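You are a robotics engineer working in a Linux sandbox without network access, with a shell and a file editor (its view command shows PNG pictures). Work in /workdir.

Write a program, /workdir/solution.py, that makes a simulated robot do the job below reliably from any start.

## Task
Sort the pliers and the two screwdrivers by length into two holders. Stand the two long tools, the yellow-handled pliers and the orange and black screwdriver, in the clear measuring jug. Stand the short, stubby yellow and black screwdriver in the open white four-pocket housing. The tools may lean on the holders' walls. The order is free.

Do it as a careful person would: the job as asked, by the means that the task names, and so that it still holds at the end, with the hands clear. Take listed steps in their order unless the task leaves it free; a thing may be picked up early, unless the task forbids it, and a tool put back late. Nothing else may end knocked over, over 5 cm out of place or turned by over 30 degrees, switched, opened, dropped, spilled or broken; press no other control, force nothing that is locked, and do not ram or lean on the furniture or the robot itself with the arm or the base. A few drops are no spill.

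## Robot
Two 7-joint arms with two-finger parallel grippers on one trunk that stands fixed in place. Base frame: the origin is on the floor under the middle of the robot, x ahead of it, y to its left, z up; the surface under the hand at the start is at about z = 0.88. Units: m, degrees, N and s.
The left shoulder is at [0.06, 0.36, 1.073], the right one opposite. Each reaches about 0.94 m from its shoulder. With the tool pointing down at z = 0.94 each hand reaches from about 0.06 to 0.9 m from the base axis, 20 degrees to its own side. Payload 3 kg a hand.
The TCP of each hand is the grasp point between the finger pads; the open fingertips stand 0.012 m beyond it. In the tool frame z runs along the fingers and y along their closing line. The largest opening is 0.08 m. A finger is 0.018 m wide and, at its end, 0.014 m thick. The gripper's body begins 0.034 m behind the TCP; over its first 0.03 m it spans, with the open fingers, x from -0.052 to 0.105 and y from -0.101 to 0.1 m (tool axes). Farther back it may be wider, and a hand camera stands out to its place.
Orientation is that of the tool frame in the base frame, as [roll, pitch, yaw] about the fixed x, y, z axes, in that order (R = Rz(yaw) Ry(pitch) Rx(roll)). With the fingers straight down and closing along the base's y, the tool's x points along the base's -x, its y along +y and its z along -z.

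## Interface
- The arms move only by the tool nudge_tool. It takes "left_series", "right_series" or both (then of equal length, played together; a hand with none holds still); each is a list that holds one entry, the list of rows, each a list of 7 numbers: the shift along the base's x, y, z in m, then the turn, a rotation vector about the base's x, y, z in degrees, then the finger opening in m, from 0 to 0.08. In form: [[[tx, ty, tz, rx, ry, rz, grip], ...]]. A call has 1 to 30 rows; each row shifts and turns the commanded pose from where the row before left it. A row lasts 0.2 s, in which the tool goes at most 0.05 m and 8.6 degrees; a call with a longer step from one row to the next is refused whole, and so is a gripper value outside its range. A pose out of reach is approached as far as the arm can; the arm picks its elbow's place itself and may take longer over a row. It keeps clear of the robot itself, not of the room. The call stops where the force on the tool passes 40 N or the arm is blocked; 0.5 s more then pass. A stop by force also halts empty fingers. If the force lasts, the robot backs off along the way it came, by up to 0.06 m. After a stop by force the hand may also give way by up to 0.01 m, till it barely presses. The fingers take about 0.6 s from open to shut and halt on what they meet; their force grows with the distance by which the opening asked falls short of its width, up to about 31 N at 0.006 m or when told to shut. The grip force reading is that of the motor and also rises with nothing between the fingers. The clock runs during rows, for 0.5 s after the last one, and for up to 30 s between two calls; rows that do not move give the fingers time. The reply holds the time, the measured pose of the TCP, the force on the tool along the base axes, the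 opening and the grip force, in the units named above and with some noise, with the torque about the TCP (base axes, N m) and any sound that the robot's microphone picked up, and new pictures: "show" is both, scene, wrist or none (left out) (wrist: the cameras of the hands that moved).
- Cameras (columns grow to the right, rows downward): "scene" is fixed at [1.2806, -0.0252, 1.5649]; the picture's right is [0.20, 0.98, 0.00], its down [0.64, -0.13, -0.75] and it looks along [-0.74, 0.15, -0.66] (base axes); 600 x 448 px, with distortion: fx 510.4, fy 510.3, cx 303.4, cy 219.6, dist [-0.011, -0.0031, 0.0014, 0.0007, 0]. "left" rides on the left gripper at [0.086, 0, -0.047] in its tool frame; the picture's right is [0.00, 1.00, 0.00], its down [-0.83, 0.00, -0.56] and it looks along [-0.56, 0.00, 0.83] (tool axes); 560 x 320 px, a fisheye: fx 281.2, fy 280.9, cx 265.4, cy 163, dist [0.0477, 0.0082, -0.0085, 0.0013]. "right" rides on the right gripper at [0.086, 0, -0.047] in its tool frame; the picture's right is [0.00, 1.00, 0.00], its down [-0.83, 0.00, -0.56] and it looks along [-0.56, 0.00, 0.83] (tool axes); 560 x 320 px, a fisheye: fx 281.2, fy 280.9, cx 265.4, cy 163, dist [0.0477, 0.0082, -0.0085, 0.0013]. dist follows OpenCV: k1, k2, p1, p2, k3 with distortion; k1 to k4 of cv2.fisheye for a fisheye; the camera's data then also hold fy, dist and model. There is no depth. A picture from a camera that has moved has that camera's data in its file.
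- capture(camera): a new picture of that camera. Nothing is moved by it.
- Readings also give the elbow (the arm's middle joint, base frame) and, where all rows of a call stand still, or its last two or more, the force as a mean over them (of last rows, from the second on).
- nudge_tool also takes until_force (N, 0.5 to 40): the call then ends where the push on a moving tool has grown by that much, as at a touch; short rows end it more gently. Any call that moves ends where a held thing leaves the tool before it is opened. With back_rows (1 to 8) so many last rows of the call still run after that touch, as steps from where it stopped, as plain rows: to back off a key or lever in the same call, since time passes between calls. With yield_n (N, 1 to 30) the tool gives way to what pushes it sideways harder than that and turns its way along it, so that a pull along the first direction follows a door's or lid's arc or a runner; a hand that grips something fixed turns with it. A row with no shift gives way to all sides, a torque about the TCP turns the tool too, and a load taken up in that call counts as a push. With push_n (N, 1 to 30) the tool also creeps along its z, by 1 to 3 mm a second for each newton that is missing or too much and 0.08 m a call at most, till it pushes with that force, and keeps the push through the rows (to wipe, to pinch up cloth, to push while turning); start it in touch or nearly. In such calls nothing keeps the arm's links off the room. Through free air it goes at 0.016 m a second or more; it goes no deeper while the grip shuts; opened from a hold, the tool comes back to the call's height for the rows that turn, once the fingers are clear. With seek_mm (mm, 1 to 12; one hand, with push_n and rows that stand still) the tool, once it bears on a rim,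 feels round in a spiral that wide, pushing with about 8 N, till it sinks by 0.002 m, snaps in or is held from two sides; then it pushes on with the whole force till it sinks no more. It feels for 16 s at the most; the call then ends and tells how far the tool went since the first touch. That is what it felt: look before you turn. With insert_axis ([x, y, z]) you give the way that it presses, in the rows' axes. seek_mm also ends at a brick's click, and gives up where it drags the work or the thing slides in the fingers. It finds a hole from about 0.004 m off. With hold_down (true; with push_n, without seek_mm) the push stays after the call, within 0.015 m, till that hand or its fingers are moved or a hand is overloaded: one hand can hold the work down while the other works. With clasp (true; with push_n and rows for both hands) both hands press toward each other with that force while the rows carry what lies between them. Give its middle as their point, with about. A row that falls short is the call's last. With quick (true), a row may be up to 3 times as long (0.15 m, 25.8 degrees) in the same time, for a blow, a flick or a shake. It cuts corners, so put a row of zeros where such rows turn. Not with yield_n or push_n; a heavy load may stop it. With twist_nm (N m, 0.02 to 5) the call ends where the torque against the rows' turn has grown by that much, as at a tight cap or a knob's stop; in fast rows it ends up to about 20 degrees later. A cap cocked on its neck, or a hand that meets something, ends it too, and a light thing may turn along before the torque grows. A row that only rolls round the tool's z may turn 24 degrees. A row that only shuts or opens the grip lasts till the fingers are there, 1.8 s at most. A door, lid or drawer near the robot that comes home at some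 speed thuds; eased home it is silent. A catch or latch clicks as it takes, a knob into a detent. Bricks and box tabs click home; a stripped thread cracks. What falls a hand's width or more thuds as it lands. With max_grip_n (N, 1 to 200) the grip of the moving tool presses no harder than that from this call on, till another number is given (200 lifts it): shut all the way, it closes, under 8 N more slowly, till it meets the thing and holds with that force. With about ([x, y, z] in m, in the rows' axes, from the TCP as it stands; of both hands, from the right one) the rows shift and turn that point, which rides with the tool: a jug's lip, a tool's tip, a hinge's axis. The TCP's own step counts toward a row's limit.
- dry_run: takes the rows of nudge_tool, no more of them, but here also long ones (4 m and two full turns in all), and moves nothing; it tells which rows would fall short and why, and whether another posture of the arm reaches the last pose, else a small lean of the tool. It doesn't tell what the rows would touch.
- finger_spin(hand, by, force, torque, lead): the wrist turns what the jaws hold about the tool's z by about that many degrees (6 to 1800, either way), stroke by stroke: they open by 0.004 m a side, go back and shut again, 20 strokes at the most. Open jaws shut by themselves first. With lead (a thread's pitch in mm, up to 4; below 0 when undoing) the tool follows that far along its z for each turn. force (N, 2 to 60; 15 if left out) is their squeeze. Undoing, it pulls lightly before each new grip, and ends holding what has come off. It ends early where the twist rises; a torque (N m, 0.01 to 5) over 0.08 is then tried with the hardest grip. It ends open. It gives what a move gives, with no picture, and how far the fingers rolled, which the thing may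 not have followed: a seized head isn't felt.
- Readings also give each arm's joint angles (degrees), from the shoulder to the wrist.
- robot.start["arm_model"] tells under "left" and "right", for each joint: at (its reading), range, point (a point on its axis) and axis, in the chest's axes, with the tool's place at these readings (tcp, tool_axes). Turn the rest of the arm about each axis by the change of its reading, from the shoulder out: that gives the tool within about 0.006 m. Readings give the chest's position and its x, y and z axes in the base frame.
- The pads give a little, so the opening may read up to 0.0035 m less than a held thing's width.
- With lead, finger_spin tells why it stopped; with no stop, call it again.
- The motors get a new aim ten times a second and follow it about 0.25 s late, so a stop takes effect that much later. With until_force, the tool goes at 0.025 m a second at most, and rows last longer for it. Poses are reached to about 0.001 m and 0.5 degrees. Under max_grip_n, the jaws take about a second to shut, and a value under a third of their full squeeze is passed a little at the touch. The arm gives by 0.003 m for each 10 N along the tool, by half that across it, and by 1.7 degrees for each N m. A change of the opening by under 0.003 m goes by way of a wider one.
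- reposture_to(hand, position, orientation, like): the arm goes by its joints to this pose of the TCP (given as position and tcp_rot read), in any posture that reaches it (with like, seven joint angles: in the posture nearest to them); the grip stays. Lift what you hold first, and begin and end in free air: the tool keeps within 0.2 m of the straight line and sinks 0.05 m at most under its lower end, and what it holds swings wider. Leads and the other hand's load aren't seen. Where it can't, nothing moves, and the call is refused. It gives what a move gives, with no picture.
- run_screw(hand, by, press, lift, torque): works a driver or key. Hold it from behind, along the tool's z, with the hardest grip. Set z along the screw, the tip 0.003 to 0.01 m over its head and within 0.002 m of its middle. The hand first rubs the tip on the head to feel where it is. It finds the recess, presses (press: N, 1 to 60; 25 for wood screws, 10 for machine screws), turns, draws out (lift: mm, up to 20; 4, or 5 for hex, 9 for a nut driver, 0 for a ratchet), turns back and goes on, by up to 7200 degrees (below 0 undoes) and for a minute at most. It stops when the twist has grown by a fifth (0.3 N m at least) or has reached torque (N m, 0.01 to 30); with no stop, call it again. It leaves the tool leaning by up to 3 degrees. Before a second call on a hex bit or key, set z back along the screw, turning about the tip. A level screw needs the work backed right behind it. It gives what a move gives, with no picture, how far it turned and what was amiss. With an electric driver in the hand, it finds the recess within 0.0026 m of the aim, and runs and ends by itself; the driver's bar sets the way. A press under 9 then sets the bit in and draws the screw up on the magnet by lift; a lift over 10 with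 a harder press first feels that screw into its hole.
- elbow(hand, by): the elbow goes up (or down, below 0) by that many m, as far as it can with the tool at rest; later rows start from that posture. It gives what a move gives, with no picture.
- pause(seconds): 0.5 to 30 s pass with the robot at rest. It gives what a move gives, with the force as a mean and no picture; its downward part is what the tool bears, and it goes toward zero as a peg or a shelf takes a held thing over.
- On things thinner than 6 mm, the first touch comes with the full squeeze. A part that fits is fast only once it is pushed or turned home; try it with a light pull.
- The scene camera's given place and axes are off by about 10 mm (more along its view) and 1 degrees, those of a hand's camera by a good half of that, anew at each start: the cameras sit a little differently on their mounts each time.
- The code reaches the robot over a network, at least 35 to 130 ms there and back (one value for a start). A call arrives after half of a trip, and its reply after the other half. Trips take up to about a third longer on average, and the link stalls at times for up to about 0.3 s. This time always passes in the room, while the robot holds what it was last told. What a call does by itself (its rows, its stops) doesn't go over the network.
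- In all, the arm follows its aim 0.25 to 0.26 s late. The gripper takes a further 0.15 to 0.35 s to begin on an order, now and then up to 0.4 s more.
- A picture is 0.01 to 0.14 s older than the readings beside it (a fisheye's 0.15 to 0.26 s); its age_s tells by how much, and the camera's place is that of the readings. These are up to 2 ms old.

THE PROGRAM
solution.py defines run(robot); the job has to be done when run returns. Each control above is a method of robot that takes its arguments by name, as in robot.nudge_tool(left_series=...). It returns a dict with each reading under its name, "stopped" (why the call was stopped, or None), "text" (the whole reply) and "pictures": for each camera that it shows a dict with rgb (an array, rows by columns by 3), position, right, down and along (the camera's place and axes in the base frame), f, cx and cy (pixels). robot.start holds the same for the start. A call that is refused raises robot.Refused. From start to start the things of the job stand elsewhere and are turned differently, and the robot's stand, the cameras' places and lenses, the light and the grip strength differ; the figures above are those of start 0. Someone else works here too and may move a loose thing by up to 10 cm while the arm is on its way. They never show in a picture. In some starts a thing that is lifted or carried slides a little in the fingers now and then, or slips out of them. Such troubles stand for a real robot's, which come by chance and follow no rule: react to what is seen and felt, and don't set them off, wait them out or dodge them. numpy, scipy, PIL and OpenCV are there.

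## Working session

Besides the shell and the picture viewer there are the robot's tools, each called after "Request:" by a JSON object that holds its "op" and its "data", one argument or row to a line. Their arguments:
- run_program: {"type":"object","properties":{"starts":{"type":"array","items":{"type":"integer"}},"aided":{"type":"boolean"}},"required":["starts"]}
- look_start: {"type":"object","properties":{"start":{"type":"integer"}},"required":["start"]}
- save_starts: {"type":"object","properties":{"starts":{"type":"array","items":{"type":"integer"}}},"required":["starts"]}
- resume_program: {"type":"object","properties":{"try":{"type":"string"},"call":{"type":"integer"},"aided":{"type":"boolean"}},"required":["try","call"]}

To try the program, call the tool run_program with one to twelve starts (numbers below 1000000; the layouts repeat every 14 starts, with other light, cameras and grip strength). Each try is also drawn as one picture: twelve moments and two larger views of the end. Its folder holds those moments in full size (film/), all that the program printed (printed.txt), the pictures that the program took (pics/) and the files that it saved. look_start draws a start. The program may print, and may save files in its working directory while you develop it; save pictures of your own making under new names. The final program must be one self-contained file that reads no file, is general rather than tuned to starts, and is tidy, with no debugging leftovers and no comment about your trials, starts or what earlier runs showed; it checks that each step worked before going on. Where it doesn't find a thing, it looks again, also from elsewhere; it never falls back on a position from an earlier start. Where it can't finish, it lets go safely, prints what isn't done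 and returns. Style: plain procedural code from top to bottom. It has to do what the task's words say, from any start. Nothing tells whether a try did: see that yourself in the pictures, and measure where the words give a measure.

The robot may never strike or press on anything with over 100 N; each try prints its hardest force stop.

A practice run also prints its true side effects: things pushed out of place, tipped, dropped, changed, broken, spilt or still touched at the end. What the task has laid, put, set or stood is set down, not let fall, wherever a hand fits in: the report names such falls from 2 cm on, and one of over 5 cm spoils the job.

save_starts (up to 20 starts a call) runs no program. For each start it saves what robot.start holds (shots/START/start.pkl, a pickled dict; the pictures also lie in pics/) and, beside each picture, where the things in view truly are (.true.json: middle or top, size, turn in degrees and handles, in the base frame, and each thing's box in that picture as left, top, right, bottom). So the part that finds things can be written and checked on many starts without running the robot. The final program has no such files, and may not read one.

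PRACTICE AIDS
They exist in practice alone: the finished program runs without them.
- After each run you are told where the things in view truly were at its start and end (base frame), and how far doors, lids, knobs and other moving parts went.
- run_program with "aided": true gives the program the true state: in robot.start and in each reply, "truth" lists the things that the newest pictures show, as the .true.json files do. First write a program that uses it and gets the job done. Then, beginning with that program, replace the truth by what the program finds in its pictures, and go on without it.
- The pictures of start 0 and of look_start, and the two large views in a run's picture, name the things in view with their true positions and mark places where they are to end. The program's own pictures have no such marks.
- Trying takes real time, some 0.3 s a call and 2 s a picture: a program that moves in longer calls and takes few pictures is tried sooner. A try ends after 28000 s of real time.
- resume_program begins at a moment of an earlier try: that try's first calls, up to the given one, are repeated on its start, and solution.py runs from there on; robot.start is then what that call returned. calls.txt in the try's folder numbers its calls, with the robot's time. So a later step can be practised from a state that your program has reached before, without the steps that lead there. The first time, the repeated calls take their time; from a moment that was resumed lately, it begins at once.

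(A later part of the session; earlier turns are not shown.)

```bash
cd /workdir && cat src/50_job.py
```

```text
# ---------------------------------------------------------------- looking

def look(robot, *cameras):
    hands = [(hand_pose(hand), STATE[hand + "_grip_width"]) for hand in SIDES]
    return [make_view(robot.capture(camera=camera)["pictures"][camera], camera, hands) for camera in cameras]


def tour(robot, hands, lap):
    """Pictures of the bench from the scene camera and these hands; each lap takes them from other places."""
    views = []
    for hand in hands:
        park(robot, hand)
    for hand in hands:
        side = SIDES[hand]
        for x, y, z, swing, pitch in VIEWPOINTS:
            x, y, swing = x - (0, 0.08, 0)[lap], y + (0, 0, 0.1)[lap], swing + (0, 30, -25)[lap]
            move(robot, hand, [(np.array([x, side * y, z]), attitude(180 + side * swing, 0, pitch))])
            views += look(robot, hand)
        park(robot, hand)
    return views + look(robot, "scene")


def locate_tool(views, name):
    """Score and pose of a tool wherever it is: flat on the bench, in a holder, or on top of something."""
    fits = [find_lying_tool(views, name)]
    if fits[0][0] < 0.8 or name in WORLD:
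        fits += [find_standing_tool(views, name, holder) for holder in RIMS if holder in WORLD]
    if max(fit[0] for fit in fits) < 0.65:
        fits += [find_lying_tool(views, name, height) for height in (0.02, 0.045, 0.07)]
    unmoved = [name in WORLD and apart(pose, WORLD[name])[0] < 0.04 for _, pose in fits]
    score, (butt, frame, spread) = fits[np.argmax([fit[0] for fit in fits] + 0.2 * np.array(unmoved))]
    across = unit(np.cross(Z, frame[:, 0]))
    if TOOLS[name]["hinge"]:
        across = frame[:, 1] * np.sign(frame[:, 1] @ across + 1e-9)
    return score, (butt, np.column_stack([frame[:, 0], across, np.cross(frame[:, 0], across)]), spread)


def map_clutter(views):
    """Spheres that cover the tops of all other things on the bench."""
    points = find_clutter(views)
    for name, spheres in known_spheres().items():
        axes, margin = (2, 0.02) if name in RIMS or is_standing(name) else (3, 0.008)
        points = points[(cdist(points[:, :axes], spheres[:, :axes]) - spheres[:, 3]).min(axis=1) > margin]
    grid = level_grid(BENCH, 0, 0.008)
    cells = np.minimum(np.rint((points[:, :2] - grid[0, 0, :2]) / 0.008).astype(int), np.subtract(grid.shape[:2], 1))
    np.maximum.at(grid[..., 2], tuple(cells.T), points[:, 2])
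    grid[..., 2] = ndimage.grey_closing(grid[..., 2], size=(10, 10))
    tops = grid[grid[..., 2] > 0]
    return np.column_stack([tops, np.full(len(tops), 0.002)])


def survey(robot):
    """Find the holders and the tools anew, looking from elsewhere for what is missing.

    While one hand holds a tool, the other looks only for the holders and for what stands in them.
    """
    missing, views = [*RIMS, *(name for name in TOOLS if not HELD or is_standing(name))], []
    for lap in range(3):
        views += tour(robot, [hand for hand in SIDES if hand not in HELD], lap)
        if "bench" not in WORLD:
            calibrate(views)
        for name in list(missing):
            if name in RIMS:
                score, found = find_holder(views, name)
            else:
                score, found = find_standing_tool(views, name, TOOLS[name]["holder"]) if HELD else locate_tool(views, name)
            trace("survey", name, score, found)
            if score > (0.55 if name in TOOLS else 0.18 if name in WORLD or lap == 2 else 0.27):
                WORLD[name] = found
                missing.remove(name)
        if not missing or (HELD and not set(missing) & set(RIMS)):
            break
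    if not HELD:
        for name in missing:
            WORLD.pop(name, None)
        WORLD["clutter"] = map_clutter(views)
    if "bench" not in WORLD and known_spheres():
        extent = np.vstack(list(known_spheres().values()))[:, :2]
        WORLD["bench"] = extent.min(axis=0), extent.max(axis=0)


def confirm_tool(robot, name, hand, tolerance):
    """Look with a hand's camera whether a tool still is where it was; gives its pose as seen now, or None."""
    score, found = fit_lying_tool(look(robot, hand), name, WORLD[name], 0.004, 3, False, least_seen=0.15)
    distance, angle = apart(found, WORLD[name])
    trace("confirm", name, score, found, distance, angle)
    if score > 0.6 and distance < tolerance and angle < 15:
        return found
    print(f"Not seen where expected: the {name}.")
    return None


def confirm_holder(views, holder):
    score, found = fit_holder(views, holder, WORLD[holder], 0.003)
    distance = np.linalg.norm(found[:2] - WORLD[holder][:2])
    trace("holder", holder, score, found, distance)
    return score > 0.13 and distance < 0.009


def measure_held(views, hand):
    """Take note if a tool has clearly slid or pivoted in the fingers; tells whether it was seen."""
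    name, held = HELD[hand]
    pose = hand_pose(hand)
    expected = compose(pose, held)
    unmoved = fit_tool(views, name, expected, *pose, (0, 0, 0), (0, 0, 0), rounds=1)[0]
    score, found = max((fit_tool(views, name, expected, *pose, (shift, 0, shift), (0, angle, 0))
                        for shift, angle in ((0.002, 3), (0.008, 25))), key=lambda fit: fit[0])
    middle = TOOLS[name]["length"] / 2 * X, np.eye(3)
    distance, angle = apart(compose(found, middle), compose(expected, middle))
    trace("held", name, score, found, expected, unmoved, distance, angle)
    if score > max(0.55, 1.2 * unmoved) and (distance > 0.007 or angle > 7):
        print(f"Shifted in the fingers: the {name}.")
        HELD[hand] = name, compose(inverse(pose), found)
    return score > 0.55


def watch(robot, hand, target):
    """Aim a free hand's camera at a point from its own side, if it can be along the other hand's closing line."""
    sideways = np.clip(SIDES[hand] * bearing(hand_pose(other_hand(hand))[1][:, 1]) % 180, 60, 135)
    for distance, side in product((0.3, 0.38, 0.48), (sideways, 95, 120)):
        eye = target + distance * compass(SIDES[hand] * side) + max(0.17, OVERHEAD + 0.03 - target[2]) * Z
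        axes = attitude(SIDES[hand] * side, 0, 34 - np.degrees(np.arctan2(distance, eye[2] - target[2])))
        pose = eye - axes @ (0.086, 0, -0.047), axes
        path = np.isfinite(reach_cost(hand, pose)) and find_route(robot, hand, pose)
        if path and move(robot, hand, path):
            return


# ---------------------------------------------------------------- the job

def pick_up(robot, name, hand, grip, tipping):
    """Take hold of a tool, looking again from above it and before the fingers shut."""
    ORDERED[hand] = grasp_opening(name, grip)
    path = grasp_route(robot, name, WORLD[name], hand, grip, tipping)
    seen = path and move(robot, hand, path) and confirm_tool(robot, name, hand, 0.015)
    if not seen:
        return False
    WORLD[name] = seen
    goal = grasp_pose(name, seen, grip)
    move_gently(robot, hand, goal, 5)
    if not confirm_tool(robot, name, hand, 0.012):
        return False
    if apart(hand_pose(hand), goal)[0] > 0.004:
        print(f"The fingers did not get down to the {name}.")
        if STATE["stopped"]:
            place, axes = hand_pose(hand)
            fingertips = place + (hand_parts(ORDERED[hand])[:2, :3] + 0.014 * Z) @ axes.T
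            WORLD["felt"] = np.vstack([WORLD["felt"], np.column_stack([fingertips, (0.004, 0.004)])])
        return False
    set_fingers(robot, hand, 0)
    trace("shut", name, STATE[hand + "_grip_width"], STATE[hand + "_finger_force"])
    if not 0.6 < STATE[hand + "_grip_width"] / grasp_width(name, grip) < 1.3:
        print(f"The fingers did not shut on the {name}.")
        set_fingers(robot, hand, grasp_opening(name, grip))
        return False
    pose = hand_pose(hand)
    HELD[hand] = name, seated(seen, pose)
    return move(robot, hand, lifting_path(name, seen, pose, tipping), 0.02)


def put_down(robot, hand, grip, lying):
    """Lay the tool in a hand flat on the bench in a pose; the hand opens only once it is down."""
    name = HELD[hand][0]
    pose = grasp_pose(name, lying, grip)
    path = carrying_route(robot, hand, raised(pose, TABLE + 0.02, HELD[hand]), [pose], HELD[hand])
    if not (path and move(robot, hand, path, 0.03)):
        return False
    move_gently(robot, hand, pose, 6)
    trace("laid", name, hand_pose(hand)[0] - pose[0])
    if hand not in HELD or hand_pose(hand)[0][2] > pose[0][2] + 0.012:
        return False
    del HELD[hand]
    set_fingers(robot, hand, grasp_opening(name, grip))
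    WORLD[name] = lying
    seen = move(robot, hand, [shifted(hand_pose(hand), 0.1 * Z)], 0.02) and confirm_tool(robot, name, hand, 0.02)
    WORLD[name] = seen or lying
    return bool(seen)


def lower_into_holder(robot, name, hand, stance):
    """From over its holder, lower a tool till it is felt to stand, and lean it there; tells whether it stands."""
    holder = TOOLS[name]["holder"]
    entry, down, leaning = insertion(name, stance, HELD[hand][1])
    way = unit(down[0] - entry[0])
    touched = not (move_gently(robot, hand, entry, 3) and move_gently(robot, hand, shifted(down, -0.008 * way), 3))
    trace("lowered", name, hand_pose(hand)[0] - down[0], touched)
    if hand not in HELD or apart(hand_pose(hand), down)[0] > 0.014:
        return False
    views = look(robot, other_hand(hand), hand, "scene")
    if not confirm_holder(views, holder) and find_holder(views, holder)[0] > 0.18:
        return False
    if not touched:
        move(robot, hand, [shifted(down, 0.012 * way)], 0.002, until_force=3)
    trace("touch", name, hand_pose(hand)[0] - down[0])
    if hand not in HELD or not STATE["stopped"]:
        return False
    if holder == "housing":
        leaning = shifted(leaning, hand_pose(hand)[0] - down[0])
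        move(robot, hand, [hand_pose(hand)] * 4 + [leaning] * 4, 0.005, push_n=2.5, insert_axis=[0, 0, -1])
        trace("leant", name, hand_pose(hand)[0] - leaning[0], STATE.get(hand + "_mean force"))
    return hand in HELD


def stand_up(robot, name, hand):
    """Stand the tool in a hand in its holder while the other hand watches; tells whether it is seen standing."""
    holder, observer = TOOLS[name]["holder"], other_hand(hand)
    for _ in range(5):
        if hand not in HELD:
            return False
        held = HELD[hand][1]
        choice = choose_placement(robot, name, hand, held, placements(name, hand, held))
        if not choice:
            return False
        stance, path = choice
        trace("stance", name, hand, stance, hand_angles(hand, path[-1]), len(path))
        if not move(robot, hand, path, 0.03):
            continue
        watch(robot, observer, np.append(WORLD[holder][:2], (FLOOR + path[-1][0][2]) / 2))
        views = look(robot, observer, hand, "scene")
        if not (still_holding(hand) and measure_held(views, hand)) or apart(HELD[hand][1], held)[1] > 7:
            park(robot, observer)
            continue
        if confirm_holder(views, holder) and lower_into_holder(robot, name, hand, stance):
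            del HELD[hand]
            set_fingers(robot, hand, STATE[hand + "_grip_width"] + RELEASE)
            move(robot, hand, [shifted(hand_pose(hand), -0.06 * stance[1][:, 0])], 0.01)
            move(robot, hand, [raised(hand_pose(hand), OVERHEAD)])
            score, WORLD[name] = find_standing_tool(look(robot, observer, hand, "scene"), name, holder)
            trace("standing", name, score, WORLD[name], is_standing(name))
            return score > 0.55 and is_standing(name)
        if hand in HELD:
            print(f"The {name} did not go into the {holder} as expected.")
            move(robot, hand, [insertion(name, stance, HELD[hand][1])[0]], 0.01)
            park(robot, observer)
            move_aside(robot, hand)
            survey(robot)
    return False


def move_aside(robot, hand):
    """Carry a tool out of the cameras' way, on the hand's own side and still over the bench."""
    if hand in HELD:
        pose, load = hand_pose(hand), HELD[hand]
        place = np.array([max(0.62, WORLD["bench"][0][0] + 0.15), 0.42 * SIDES[hand], TABLE])
        axes = attitude(180, 0, hand_angles(hand, pose)[2])
        place[2] = clearing_height(hand, (place, axes), load, CARRY)
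        move(robot, hand, carrying_route(robot, hand, (place, axes), [], load) or [raised(pose, HIGH, load)], 0.03)


def lay_aside(robot, hand, grip):
    """Lay a tool that is still held on a free spot nearby; failing that, lower it where it is till it touches."""
    name = HELD[hand][0]
    spots, level = free_spots(name, 3000), level_pose(name)
    costs = grasp_cost(name, level, hand, grip, obstacles(name), False, spots) if len(spots[0]) else np.zeros(0)
    for index in cheapest(costs + 3 * np.linalg.norm(spots[0] - hand_pose(hand)[0], axis=1), 8):
        if hand in HELD:
            put_down(robot, hand, grip, compose(pick(spots, index), level))
    if hand in HELD:
        pose = hand_pose(hand)
        move_gently(robot, hand, (np.append(pose[0][:2], TABLE + 0.018), pose[1]), 4)
        HELD.pop(hand, None)
        set_fingers(robot, hand, grasp_opening(name, grip))


def push_clear(robot, name):
    """Slide a tool that no hand can take away from its neighbours; tells whether there was a way to try that."""
    plan = WORLD[name][0][2] < TABLE + 0.025 and "jug" in WORLD and choose_push(robot, name)
    trace("push", name, plan and (plan[0], plan[2][0], plan[3][0], hand_angles(plan[0], plan[2])))
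    if not plan:
        return False
    hand, path, start, end = plan
    set_fingers(robot, hand, 0)
    if move(robot, hand, path) and move(robot, hand, [start], 0.01, until_force=4):
        move(robot, hand, [end], 0.01, until_force=8)
        move(robot, hand, [shifted(hand_pose(hand), 0.01 * unit(start[0] - end[0]))], 0.005)
    return True


def advance(robot, name, hand, grip, spot):
    """Stand a tool in its holder, or lay it at a spot from which that can be done; tells whether all went well."""
    done = pick_up(robot, name, hand, grip, not spot)
    done = done and (put_down(robot, hand, grip, spot) if spot else stand_up(robot, name, hand))
    if hand in HELD:
        park(robot, other_hand(hand))
        lay_aside(robot, hand, grip)
    FAILED[name, hand, grip] += 0 if done else 1
    return done


def run(robot):
    STATE.update(robot.start)
    survey(robot)
    tries, checked = dict.fromkeys(TOOLS, 18), True
    while True:
        waiting = [name for name, tool in TOOLS.items()
                   if tries[name] > 0 and name in WORLD and tool["holder"] in WORLD and not is_standing(name)]
        if checked and not waiting:
            break
        done = False
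        for name in waiting:
            plan = choose_plan(robot, name)
            trace("way", name, plan)
            tries[name] -= 1
            if plan:
                done = advance(robot, name, *plan)
                break
            print(f"No hand can take the {name} from there.")
            if push_clear(robot, name):
                break
            tries[name] -= 4
        for hand in sorted(SIDES, key=lambda hand: hand_pose(hand)[0][2]):
            park(robot, hand)
        if not done:
            survey(robot)
        checked = not done
    for name, tool in TOOLS.items():
        print(f"{'Done' if is_standing(name) else 'Not done'}: stand the {name} in the {tool['holder']}.")
```

```bash
cd /workdir && cat src/30_motion.py && cat src/20_find.py
```

```text
# ---------------------------------------------------------------- moving the arms

def attitude(heading, roll=0, pitch=0):
    """Axes of a hand whose camera side faces the heading; pitch tilts the fingers from straight down to that side."""
    return Rotation.from_euler("ZXY", [heading, roll, -pitch], degrees=True).as_matrix() @ DOWNWARD


def hand_pose(hand):
    return np.array(STATE[hand + "_position"]), Rotation.from_euler("xyz", STATE[hand + "_tcp_rot"], degrees=True).as_matrix()


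def other_hand(hand):
    return "right" if hand == "left" else "left"


def shoulder(hand):
    return np.array([0.06, 0.36 * SIDES[hand], 1.073])


def rest_pose(hand):
    return np.array([0.38, 0.55 * SIDES[hand], 1.22]), attitude(180)


def wrist_place(hand, pose):
    along = pose[1][..., 2]
    flange = pose[0] - 0.207 * along
    back = shoulder(hand) - flange
    return flange + 0.088 * unit(back - along * (back * along).sum(axis=-1, keepdims=True))


def hand_angles(hand, pose, last_joint=-45):
    """Heading, roll and pitch, the heading in the turn that goes with about this angle of the last joint."""
    heading, roll, pitch = Rotation.from_matrix(pose[1] @ DOWNWARD).as_euler("ZXY", degrees=True).T
    expected = bearing(pose[0] - shoulder(hand)) + 180 + SIDES[hand] * last_joint
    return expected + wrap(heading - expected), roll, -pitch


def poses_along(hand, path, step, swing):
    """Poses from the present one through those of a path, at most a step and a swing apart."""
    poses = [hand_pose(hand)]
    last = np.array([*poses[0][0], *hand_angles(hand, poses[0], STATE[hand + "_joint angles"][6])])
    for pose in path:
        goal = np.array([*pose[0], *hand_angles(hand, pose)])
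        if abs(wrap(goal[3] - last[3])) < 12:
            goal[3] = last[3] + wrap(goal[3] - last[3])
        count = int(max(np.linalg.norm(goal[:3] - last[:3]) / step, np.linalg.norm(goal[3:] - last[3:]) / swing)) + 1
        poses += [(values[:3], attitude(*values[3:])) for values in np.linspace(last, goal, count + 1)[1:]]
        last = goal
    return poses


def series(hand, poses):
    rows = [[*(b[0] - a[0]).tolist(), *Rotation.from_matrix(b[1] @ a[1].T).as_rotvec(degrees=True).tolist(), ORDERED[hand]]
            for a, b in zip(poses, poses[1:])]
    return {hand + "_series": [rows]}


def in_reach(robot, hand, path):
    poses = poses_along(hand, path, 1.0, 35)
    poses = poses[:-3:len(poses) // 27 + 1] + poses[-3:]
    try:
        return "every row is in reach" in robot.dry_run(**series(hand, poses))["text"]
    except robot.Refused:
        return False


def still_holding(hand):
    """Whether a hand holds its tool; one that has slipped out is forgotten."""
    if hand in HELD and STATE[hand + "_grip_width"] < 0.015:
        print(f"Slipped out of the {hand} hand: the {HELD.pop(hand)[0]}.")
    return hand in HELD


def move(robot, hand, path, step=0.04, **options):
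    """Take a hand through the poses of a path; tells whether it arrived with all that it held."""
    loaded = hand in HELD
    poses = poses_along(hand, path, step, min(7, 240 * step))
    poses.append(poses[-1])
    for first in range(0, len(poses) - 1, 20):
        part = poses[first:first + 21]
        try:
            STATE.update(robot.nudge_tool(**series(hand, part), **options))
        except robot.Refused:
            return False
        distance, angle = apart(hand_pose(hand), part[-1])
        if still_holding(hand) != loaded or STATE["stopped"] or distance > 0.012 or angle > 4:
            return False
    return True


def move_gently(robot, hand, pose, force):
    """Go to a pose precisely and slowly, stopping at a touch."""
    for _ in range(2):
        distance, angle = apart(hand_pose(hand), pose)
        if (distance > 0.0008 or angle > 0.6) and not move(robot, hand, [pose], 0.01, until_force=force):
            return False
    return True


def set_fingers(robot, hand, opening):
    ORDERED[hand] = float(np.clip(opening, 0, 0.08))
    STATE.update(robot.nudge_tool(**series(hand, [hand_pose(hand)] * 5)))


def tool_spheres(name, pose):
    centres, radii, levers = tool_stations(TOOLS[name], 0.006)
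    return np.column_stack([pose[0] + (centres + spread_of(pose) * levers) @ pose[1].T, radii])


def part_bottoms(pose, opening):
    parts, up = hand_parts(opening), pose[1][..., 2, :]
    return pose[0][..., 2:] + up @ parts[:, :3].T - np.abs(up) @ parts[:, 3:6].T - parts[:, 6]


def raised(pose, height, load=None):
    """The pose, lifted if need be so that the hand and its load (name, pose in the hand) are above a height."""
    lowest = part_bottoms(pose, 0.08).min()
    if load:
        spheres = tool_spheres(load[0], compose(pose, load[1]))
        lowest = min(lowest, (spheres[:, 2] - spheres[:, 3]).min())
    return shifted(pose, max(0, height - lowest) * Z)


def routes(hand, goal, height, load=None):
    """Paths to a goal that cross the bench above a height: straight, or with the turn made where the arm is at ease."""
    start, end = raised(hand_pose(hand), height, load), raised(goal, height, load)
    yield [start, end, goal]
    for radius in (0.58, 0.48):
        turning = []
        for pose in (start, end):
            heading = hand_angles(hand, pose)[0]
            pitch = hand_angles(hand, start)[2] if load else 0
            place = shoulder(hand) * (1, 1, 0) + radius * compass(bearing(pose[0] - shoulder(hand))) + TABLE * Z
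            turning.append(raised((place, attitude(heading, 0, pitch)), height, load))
        yield [start, *turning, end, goal]


def find_route(robot, hand, goal, onward=()):
    """A path to the goal that the arm can follow, and go on from through the onward poses; None if there is none."""
    return next((path for path in routes(hand, goal, OVERHEAD) if in_reach(robot, hand, [*path, *onward])), None)


def park(robot, hand):
    """Take an empty hand up and aside, and its arm into the usual posture."""
    goal, usual = rest_pose(hand), robot.start[hand + "_joint angles"]
    if apart(hand_pose(hand), goal)[0] > 0.01 or apart(hand_pose(hand), goal)[1] > 3:
        move(robot, hand, find_route(robot, hand, goal) or [raised(hand_pose(hand), OVERHEAD)])
    ORDERED[hand] = 0.08
    twisted = np.abs(np.subtract(STATE[hand + "_joint angles"], usual)[[2, 4]]).max() > 35
    if (twisted or apart(hand_pose(hand), goal)[0] > 0.02) and hand_pose(hand)[0][2] > OVERHEAD:
        try:
            STATE.update(robot.reposture_to(hand=hand, position=goal[0].tolist(), orientation=[180, 0, 180], like=list(usual)))
        except robot.Refused:
            print(f"The {hand} arm could not take its usual posture.")


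# ---------------------------------------------------------------- finding things

def optimise(score, spread, rounds=12, count=100):
    """Offsets, drawn at first with the given spread about zero, that make a batched score largest."""
    centre, spread = np.zeros(len(spread)), np.array(spread, float)
    shape, best = np.diag(spread), (-np.inf, centre)
    for _ in range(rounds):
        trials = centre + RANDOM.normal(size=(count, len(shape))) @ shape
        trials[0], trials[1] = centre, best[1]
        scores = score(trials)
        elite = trials[np.argsort(-scores)[:count // 8]]
        best = float(scores.max()), elite[0]
        centre = elite.mean(axis=0)
        shape = np.vstack([(elite - centre) / np.sqrt(len(elite)), 0.45 * shape])
    return best


def template_peaks(layers, step, angles, count):
    """Best (x, y, yaw) of a flat template. A layer is (field, points, weights); complex ones hold doubled directions."""
    best, best_yaw = -np.inf, 0
    for yaw in angles:
        total = 0
        for field, points, weights in layers:
            cells = np.rint(points[:, :2] @ turn(Z, yaw)[:2, :2].T / step).astype(int)
            half = np.abs(cells).max()
            kernel = np.zeros((2 * half + 1,) * 2, complex)
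            directed = np.iscomplexobj(field)
            np.add.at(kernel, tuple((cells + half).T), weights * (np.exp(2j * np.radians(yaw)) if directed else 1))
            for part in (np.real, np.imag) if directed else (np.real,):
                total = total + cv2.filter2D(part(field).astype(np.float32), -1, part(kernel).astype(np.float32),
                                             borderType=cv2.BORDER_CONSTANT)
        best_yaw, best = np.where(total > best, yaw, best_yaw), np.maximum(total, best)
    peaks = np.argwhere(best == ndimage.maximum_filter(best, int(0.04 / step)))
    peaks = peaks[np.argsort(-best[tuple(peaks.T)])[:count]]
    return [(BENCH[0] + row * step, BENCH[2] + column * step, float(best_yaw[row, column])) for row, column in peaks]


def tool_stations(tool, step):
    """Cross-sections along a tool in its own frame: centres, radii, and how the centres move as its hinge opens."""
    along, offset, radius = np.array(tool["outline"]).T
    s = np.arange(step / 2, tool["length"], step)
    sides = (1, -1) if tool["hinge"] else (1,)
    centres = np.vstack([np.column_stack([s, side * np.interp(s, along, offset), 0 * s]) for side in sides])
    levers = np.sign(centres[:, 1:2]) * np.abs(tool["hinge"] - centres[:, :1]) * Y * np.radians(1)
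    return centres, np.tile(np.interp(s, along, radius), len(sides)), levers


@cache
def tool_probes(name):
    """Points on and just beside a tool: centres, levers, steps across and toward the eye, weights of paint and dark."""
    tool = TOOLS[name]
    centres, radii, levers = tool_stations(tool, 0.002 if tool["dark"] else 0.004)
    painted, dark = (np.any([(centres[:, 0] > a) & (centres[:, 0] < b) for a, b in bands + [(0, 0)]], axis=0)
                     for bands in (tool["painted"], tool["dark"]))
    bordering = np.convolve(painted, np.ones(5), "same") > 0
    probes = []
    for centre, radius, lever, is_painted, is_dark, borders in zip(centres, radii, levers, painted, dark, bordering):
        if not (borders or is_dark):
            continue
        for share in (-0.72, 0, 0.72):
            probes.append([*centre, *lever, share * radius, np.sqrt(1 - share ** 2) * radius,
                           1 if is_painted else -0.6 * borders, is_dark])
        for side in (-1, 1):
            probes.append([*centre, *lever, side * (radius + 0.003), 0, -0.75 * is_painted, -0.75 * is_dark])
        if centre[0] == centres[0, 0]:
            probes += [[*(centre - X * back), *lever, across, 0, -0.6, 0]
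                       for back in (0.003, 0.005) for across in (-0.003, 0, 0.003)]
    centres, levers, steps, weights = np.split(np.array(probes), (3, 6, 8), axis=1)
    return centres, levers, steps, weights / np.maximum(np.maximum(weights, 0).sum(axis=0), 1)


def cap_match(view, tool, butts, axes):
    """How well a picture shows the painted end of a screwdriver's handle as a disc, and how much of that is seen."""
    ring = compass(np.arange(0, 360, 30))[:, :2]
    steps = np.vstack([0.3 * ring, 0.72 * ring, 1.2 * ring]) * tool["width"] / 2
    weights = np.repeat((1 / 36, 1 / 18, -1 / 14), len(ring))
    sight = unit(butts - camera_pose(view)[0])
    across = unit(np.cross(sight, view["down"]))
    pixels = project(view, (butts + 0.007 * axes)[:, None] + steps @ np.stack([across, np.cross(sight, across)], axis=1))
    clear = sample(view["clear"], pixels)
    return (sample(view[tool["paint"]], pixels) * clear) @ weights, clear @ np.maximum(weights, 0)


def tip_match(view, tips, axes):
    """How much darker than its surroundings a picture is where a screwdriver's black tip would be, from 0 to 1."""
    across = unit(np.cross(tips - camera_pose(view)[0], axes))
    steps = np.array([(along, side) for side in (0, -0.005, 0.005) for along in (-0.012, -0.008, -0.004)] + [(0.004, 0)])
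    pixels = project(view, tips[:, None] + steps @ np.stack([axes, across], axis=1))
    light = sample(view["light"], pixels)
    inside, left, right = light[:, :9].reshape(-1, 3, 3).mean(axis=2).T
    contrast = (2 * np.minimum(left, right) + light[:, 9]) / 3 - inside
    return np.tanh(np.maximum(contrast, 0) / 0.8) * sample(view["clear"], pixels).min(axis=1)


def tool_match(views, name, butts, frames, spreads, least_seen=0.6):
    """How well each pose of a tool explains the pictures: about 1 where it is, about 0 elsewhere."""
    tool = TOOLS[name]
    centres, levers, steps, weights = tool_probes(name)
    centres = butts[:, None] + (centres + spreads[:, None, None] * levers) @ frames.transpose(0, 2, 1)
    axes, total = frames[:, :, 0], 0
    for view in views:
        sight = unit(butts - camera_pose(view)[0])
        across = unit(np.cross(sight, axes))
        pixels = project(view, centres + steps @ np.stack([across, np.cross(across, axes)], axis=1))
        clear = sample(view["clear"], pixels)
        match = (sample(view[tool["paint"]], pixels) * clear) @ weights[:, 0] / tool["typical"]
        if tool["dark"]:
            match *= 0.7 + 0.5 * np.clip((sample(view["dark"], pixels) * clear) @ weights[:, 1], 0, 0.7)
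            match *= 0.9 + 0.4 * tip_match(view, butts + tool["length"] * axes, axes)
        result = np.array([match, clear @ np.maximum(weights[:, 0], 0)])
        end_on = ramp((sight * axes).sum(axis=1), 0.7, 0.9) * (not tool["hinge"])
        total = total + result + (end_on * (cap_match(view, tool, butts, axes) - result) if end_on.any() else 0)
    return total[0] / np.maximum(total[1], least_seen)


def best_views(views, point, count):
    """The views that show a point nearest, leaving out those that do not show it."""
    showing = [view for view in views if sample(view["clear"], project(view, point[None, None]))[0, 0] > 0.5]
    return sorted(showing, key=lambda view: np.linalg.norm(view["position"] - point) / view["f"])[:count] or views[:1]


def fit_tool(views, name, pose, pivot, basis, shifts, turns, opening=0, rounds=12, least_seen=0.6):
    """Refine a tool's pose by shifts along and turns about a basis' axes through a pivot, and by opening its hinge."""
    def moved(offsets):
        turned = Rotation.from_rotvec(offsets[:, 3:6] @ basis.T, degrees=True).as_matrix()
        spreads = np.clip(spread_of(pose) + offsets[:, 6], 0, 16)
        return pivot + offsets[:, :3] @ basis.T + turned @ (pose[0] - pivot), turned @ pose[1], spreads

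    sizes = [*shifts, *turns, opening if TOOLS[name]["hinge"] else 0]
    score, offset = optimise(lambda offsets: tool_match(views, name, *moved(offsets), least_seen), sizes, rounds)
    return score, tuple(part[0] for part in moved(offset[None]))


def spread_of(pose):
    """By how many degrees each handle of a hinged tool stands open; a pose without that entry is shut."""
    return pose[2] if len(pose) > 2 else 0.0


def spreads_of(name):
    return (0, 4, 8, 12) if TOOLS[name]["hinge"] else (0,)


def level_pose(name):
    """A tool lying on the bench with its butt over the origin. A spot is a shift and turn, in the plane, of this pose."""
    return (TABLE + TOOLS[name]["lying"]) * Z, turn(Y, TOOLS[name]["slope"])


def fit_lying_tool(views, name, pose, shift, swing, raised, **options):
    """Refine a lying tool's pose in the plane; its height and slant as well if it is raised off the bench."""
    pivot, basis = pose[0] + TOOLS[name]["middle_grips"][0] * pose[1][:, 0], turn(Z, bearing(pose[1][:, 0]))
    shifts, turns = shift * np.array([1, 1, 2.5 * raised]), swing * np.array([1.5 * raised, 2.5 * raised, 1])
    return fit_tool(views, name, pose, pivot, basis, shifts, turns, 1, **options)


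def find_lying_tool(views, name, raised=0.0):
    """Score and pose of a tool that lies on the bench, or on something about so much higher."""
    tool, step = TOOLS[name], 0.003
    grid, paint, seen = level_grid(BENCH, TABLE + tool["lying"] + raised + 0.003, step), 0, 0
    for view in views:
        pixels = project(view, grid)
        clear = sample(view["clear"], pixels)
        paint, seen = paint + sample(view[tool["paint"]], pixels) * clear, seen + clear
    centres, levers, steps, weights = tool_probes(name)
    middle, fits = tool["painted"][-1][1] / 2, []
    for spread in spreads_of(name):
        layer = paint / np.maximum(seen, 1), centres + spread * levers + steps[:, :1] * Y - middle * X, weights[:, 0]
        for (x, y, yaw), flip in product(template_peaks([layer], step, range(0, 360, 10), 2 if spread else 3), (0, 180)):
            spot = np.array([x, y, raised]) - middle * compass(yaw + flip), turn(Z, yaw + flip)
            near, pose = best_views(views, np.array([x, y, TABLE + raised]), 5), (*compose(spot, level_pose(name)), spread)
            fits.append((*fit_lying_tool(near, name, pose, 0.004, 6, raised > 0, rounds=4 if raised else 3), near))
    _, pose, near = max(fits, key=lambda fit: fit[0])
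    return fit_lying_tool(near, name, pose, 0.003, 3, raised > 0)


def find_standing_tool(views, name, holder):
    """Score and pose of a tool that has its tip on the floor of a holder."""
    x, y, yaw = WORLD[holder]
    length, count = TOOLS[name]["length"], 5000
    room, most = ((0.095, 0.032, 0), 55) if holder == "housing" else ((0.025, 0.025, 0), 30)
    tips = (RANDOM.uniform(-1, 1, (count, 3)) * room) @ turn(Z, yaw).T + (x, y, FLOOR)
    frames = Rotation.from_euler("ZYZ", RANDOM.uniform(0, (360, most, 360), (count, 3)), degrees=True).as_matrix() @ turn(Y, 90)
    poses = tips - length * frames[:, :, 0], frames, RANDOM.choice(spreads_of(name), count)
    near = best_views(views, np.array([x, y, RIMS[holder]]), 6)

    def refined(pose, rounds):
        level = np.column_stack([X, Y, pose[1][:, 0]])
        return fit_tool(near, name, pose, pose[0] + length * pose[1][:, 0], level, (0.005, 0.005, 0), (2.5, 2.5, 12), 2, rounds)

    fits = [refined([part[index] for part in poses], 5) for index in np.argsort(-tool_match(near, name, *poses))[:6]]
    return refined(max(fits, key=lambda fit: fit[0])[1], 12)


def is_standing(name):
    """Whether a tool, as last seen, stands in its holder."""
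    holder = TOOLS[name]["holder"]
    if name not in WORLD or holder not in WORLD:
        return False
    (butt, frame), (x, y, yaw) = WORLD[name][:2], WORLD[holder]
    middle = (butt + TOOLS[name]["length"] / 2 * frame[:, 0] - (x, y, 0)) @ turn(Z, yaw)
    inside = (np.abs(middle[:2]) < (0.1, 0.037)).all() if holder == "housing" else np.hypot(*middle[:2]) < 0.052
    return bool(inside and -frame[2, 0] > np.cos(np.radians(45)))


def edge_field(views, area, height, step, kind):
    """Mean over the views of the edges in a level plane, as complex directions.

    "line": any edge, by its doubled angle; "ridge": bright lines, likewise; "step": edges with their sign.
    """
    grid, total, seen = level_grid(area, height, step), 0, 0
    for view in views:
        pixels = project(view, grid)
        clear = cv2.erode(np.floor(sample(view["clear"], pixels) + 0.01), np.ones((3, 3) if kind == "step" else (7, 7)))
        light = cv2.GaussianBlur(sample(view["light"], pixels), (0, 0), max(0.0012 / step, 0.6))
        gx, gy = np.gradient(light * np.float32(0.002 / step))
        if kind == "ridge":
            (gxx, gxy), gyy = np.gradient(gx), np.gradient(gy, axis=1)
            field, floor = (gyy - gxx - 2j * gxy) * np.float32(0.002 / step), 0.03
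        elif kind == "line":
            field, floor = (gx + 1j * gy) ** 2, 0.012 ** 2
        else:
            field, floor = gx + 1j * gy, 0.02
        total, seen = total + clear * field / (np.abs(field) + floor), seen + clear
    return total / (seen + (3 if kind == "step" else 1))


def holder_outlines(name):
    """A holder's level edges in its own frame: (height, kind of edge, points, directions across the edge)."""
    def straight(start, end):
        points = np.linspace(start, end, int(np.linalg.norm(np.subtract(end, start)) / 0.003))
        return np.column_stack([points, np.full(len(points), bearing(np.subtract(end, start)) + 90)])

    def ring(radius):
        angle = np.linspace(-np.pi, np.pi, 90, endpoint=False)
        points = radius(angle) * np.exp(1j * angle)
        across = np.angle(np.roll(points, -1) - np.roll(points, 1), deg=True) + 90
        return np.column_stack([points.real, points.imag, across])

    if name == "housing":
        a, b = 0.0985, 0.0355
        rim = [straight((-a, s * b), (a, s * b)) for s in (1, -1)] + [straight((s * a, -b), (s * a, b)) for s in (1, -1)]
        dividers = [straight((x, -0.025), (x, 0.025)) for x in (-0.0485, 0, 0.0485)]
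        return [(TABLE + 0.049, "ridge", np.vstack(rim)), (TABLE + 0.03, "ridge", np.vstack(dividers))]
    rim = ring(lambda angle: 0.0585 + 0.0115 * ramp(np.abs(angle), 2.3, np.pi) ** 2)
    handle = [straight((0.064, side), (0.09, side)) for side in (0.009, -0.009)]
    base = [ring(lambda angle, r=r: r)[::2] for r in (0.038, 0.041, 0.046)]
    return [(TABLE + 0.144, "line", np.vstack([rim, *handle])), (TABLE + 0.003, "line", np.vstack(base))]


def fit_holder(views, name, guess, reach=0.004):
    """Score and (x, y, yaw) of a holder close to a guess."""
    area, step, layers = around(guess, 0.13), 0.001, []
    for height, kind, edges in holder_outlines(name):
        field = edge_field(views, area, height, step, kind)
        layers.append((cv2.GaussianBlur(np.dstack([field.real, field.imag]).astype(np.float32), (0, 0), 1.0), edges))

    def score(offsets):
        x, y, yaw = (offsets + guess).T[:, :, None]
        parts = []
        for field, edges in layers:
            points = (edges[:, 0] + 1j * edges[:, 1]) * np.exp(1j * np.radians(yaw)) + (x - area[0]) + 1j * (y - area[2])
            found = sample(field, (np.float32(points.imag / step), np.float32(points.real / step)))
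            doubled = 2 * np.radians(edges[:, 2] + yaw)
            parts.append((found[..., 0] * np.cos(doubled) + found[..., 1] * np.sin(doubled)).mean(axis=1))
        return np.mean(parts, axis=0)

    value, offset = optimise(score, (reach, reach, 4 if name == "housing" else 0), 8)
    if name == "jug":
        turns = offset + np.arange(0, 360, 5)[:, None] * Z
        guess = guess + turns[score(turns).argmax()]
        value, offset = optimise(score, (0.001, 0.001, 4), 6)
    return value, guess + offset


def find_holder(views, name):
    """Score and (x, y, yaw) of the housing or the jug; the jug's yaw points to its handle."""
    step, layers = 0.0025, []
    for height, kind, edges in holder_outlines(name):
        field = edge_field(views, BENCH, height, step, kind)
        layers.append((ndimage.gaussian_filter(field, 0.6), edges, np.exp(2j * np.radians(edges[:, 2])) / len(edges)))
    angles = range(0, 180, 4) if name == "housing" else range(0, 360, 45)
    guesses = template_peaks(layers, step, angles, 8)
    if name in WORLD:
        guesses = [WORLD[name], *sorted(guesses, key=lambda guess: np.linalg.norm((guess - WORLD[name])[:2]) > 0.15)]
    fits = [fit_holder(best_views(views, np.array([x, y, TABLE + 0.03]), 8), name, np.array([x, y, yaw]))
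            for x, y, yaw in guesses[:4]]
    near = [name in WORLD and np.linalg.norm((found - WORLD[name])[:2]) < 0.15 for _, found in fits]
    return fits[np.argmax([fit[0] for fit in fits] + 0.1 * np.array(near))]


def find_clutter(views):
    """Points on the upper edges of whatever stands on the bench: where the edges of many pictures coincide."""
    step, heights = 0.003, np.arange(TABLE - 0.006, TABLE + 0.23, 0.005)
    agreement = np.array([cv2.GaussianBlur(np.abs(edge_field(views, BENCH, height, step, "step")), (0, 0), 0.8)
                          for height in heights])
    cells = np.argwhere((agreement > 0.38) & (agreement == ndimage.maximum_filter1d(agreement, 7, axis=0)))
    values = agreement[tuple(cells.T)]
    points = np.column_stack([BENCH[0] + cells[:, 1] * step, BENCH[2] + cells[:, 2] * step, heights[cells[:, 0]]])
    wins = seen = 0
    for view in views:
        best = np.zeros_like(view["clear"])
        pixels = tuple(np.clip(np.rint(part).astype(int), 0, size - 1) for part, size in zip(project(view, points)[::-1], best.shape))
        np.maximum.at(best, pixels, values)
        wins = wins + view["clear"][pixels] * (values > cv2.dilate(best, np.ones((3, 3)))[pixels] - 0.04)
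        seen = seen + view["clear"][pixels]
    sure = (wins >= 3) & (wins > seen / 2) & (points[:, 2] > TABLE + 0.02)
    solid = np.zeros(agreement.shape, bool)
    solid[tuple(cells[sure].T)] = True
    labels = ndimage.label(ndimage.maximum_filter(solid, (1, 2, 2)), np.ones((3, 3, 3)))[0][tuple(cells[sure].T)]
    return points[sure][np.bincount(labels)[labels] >= 120]
```

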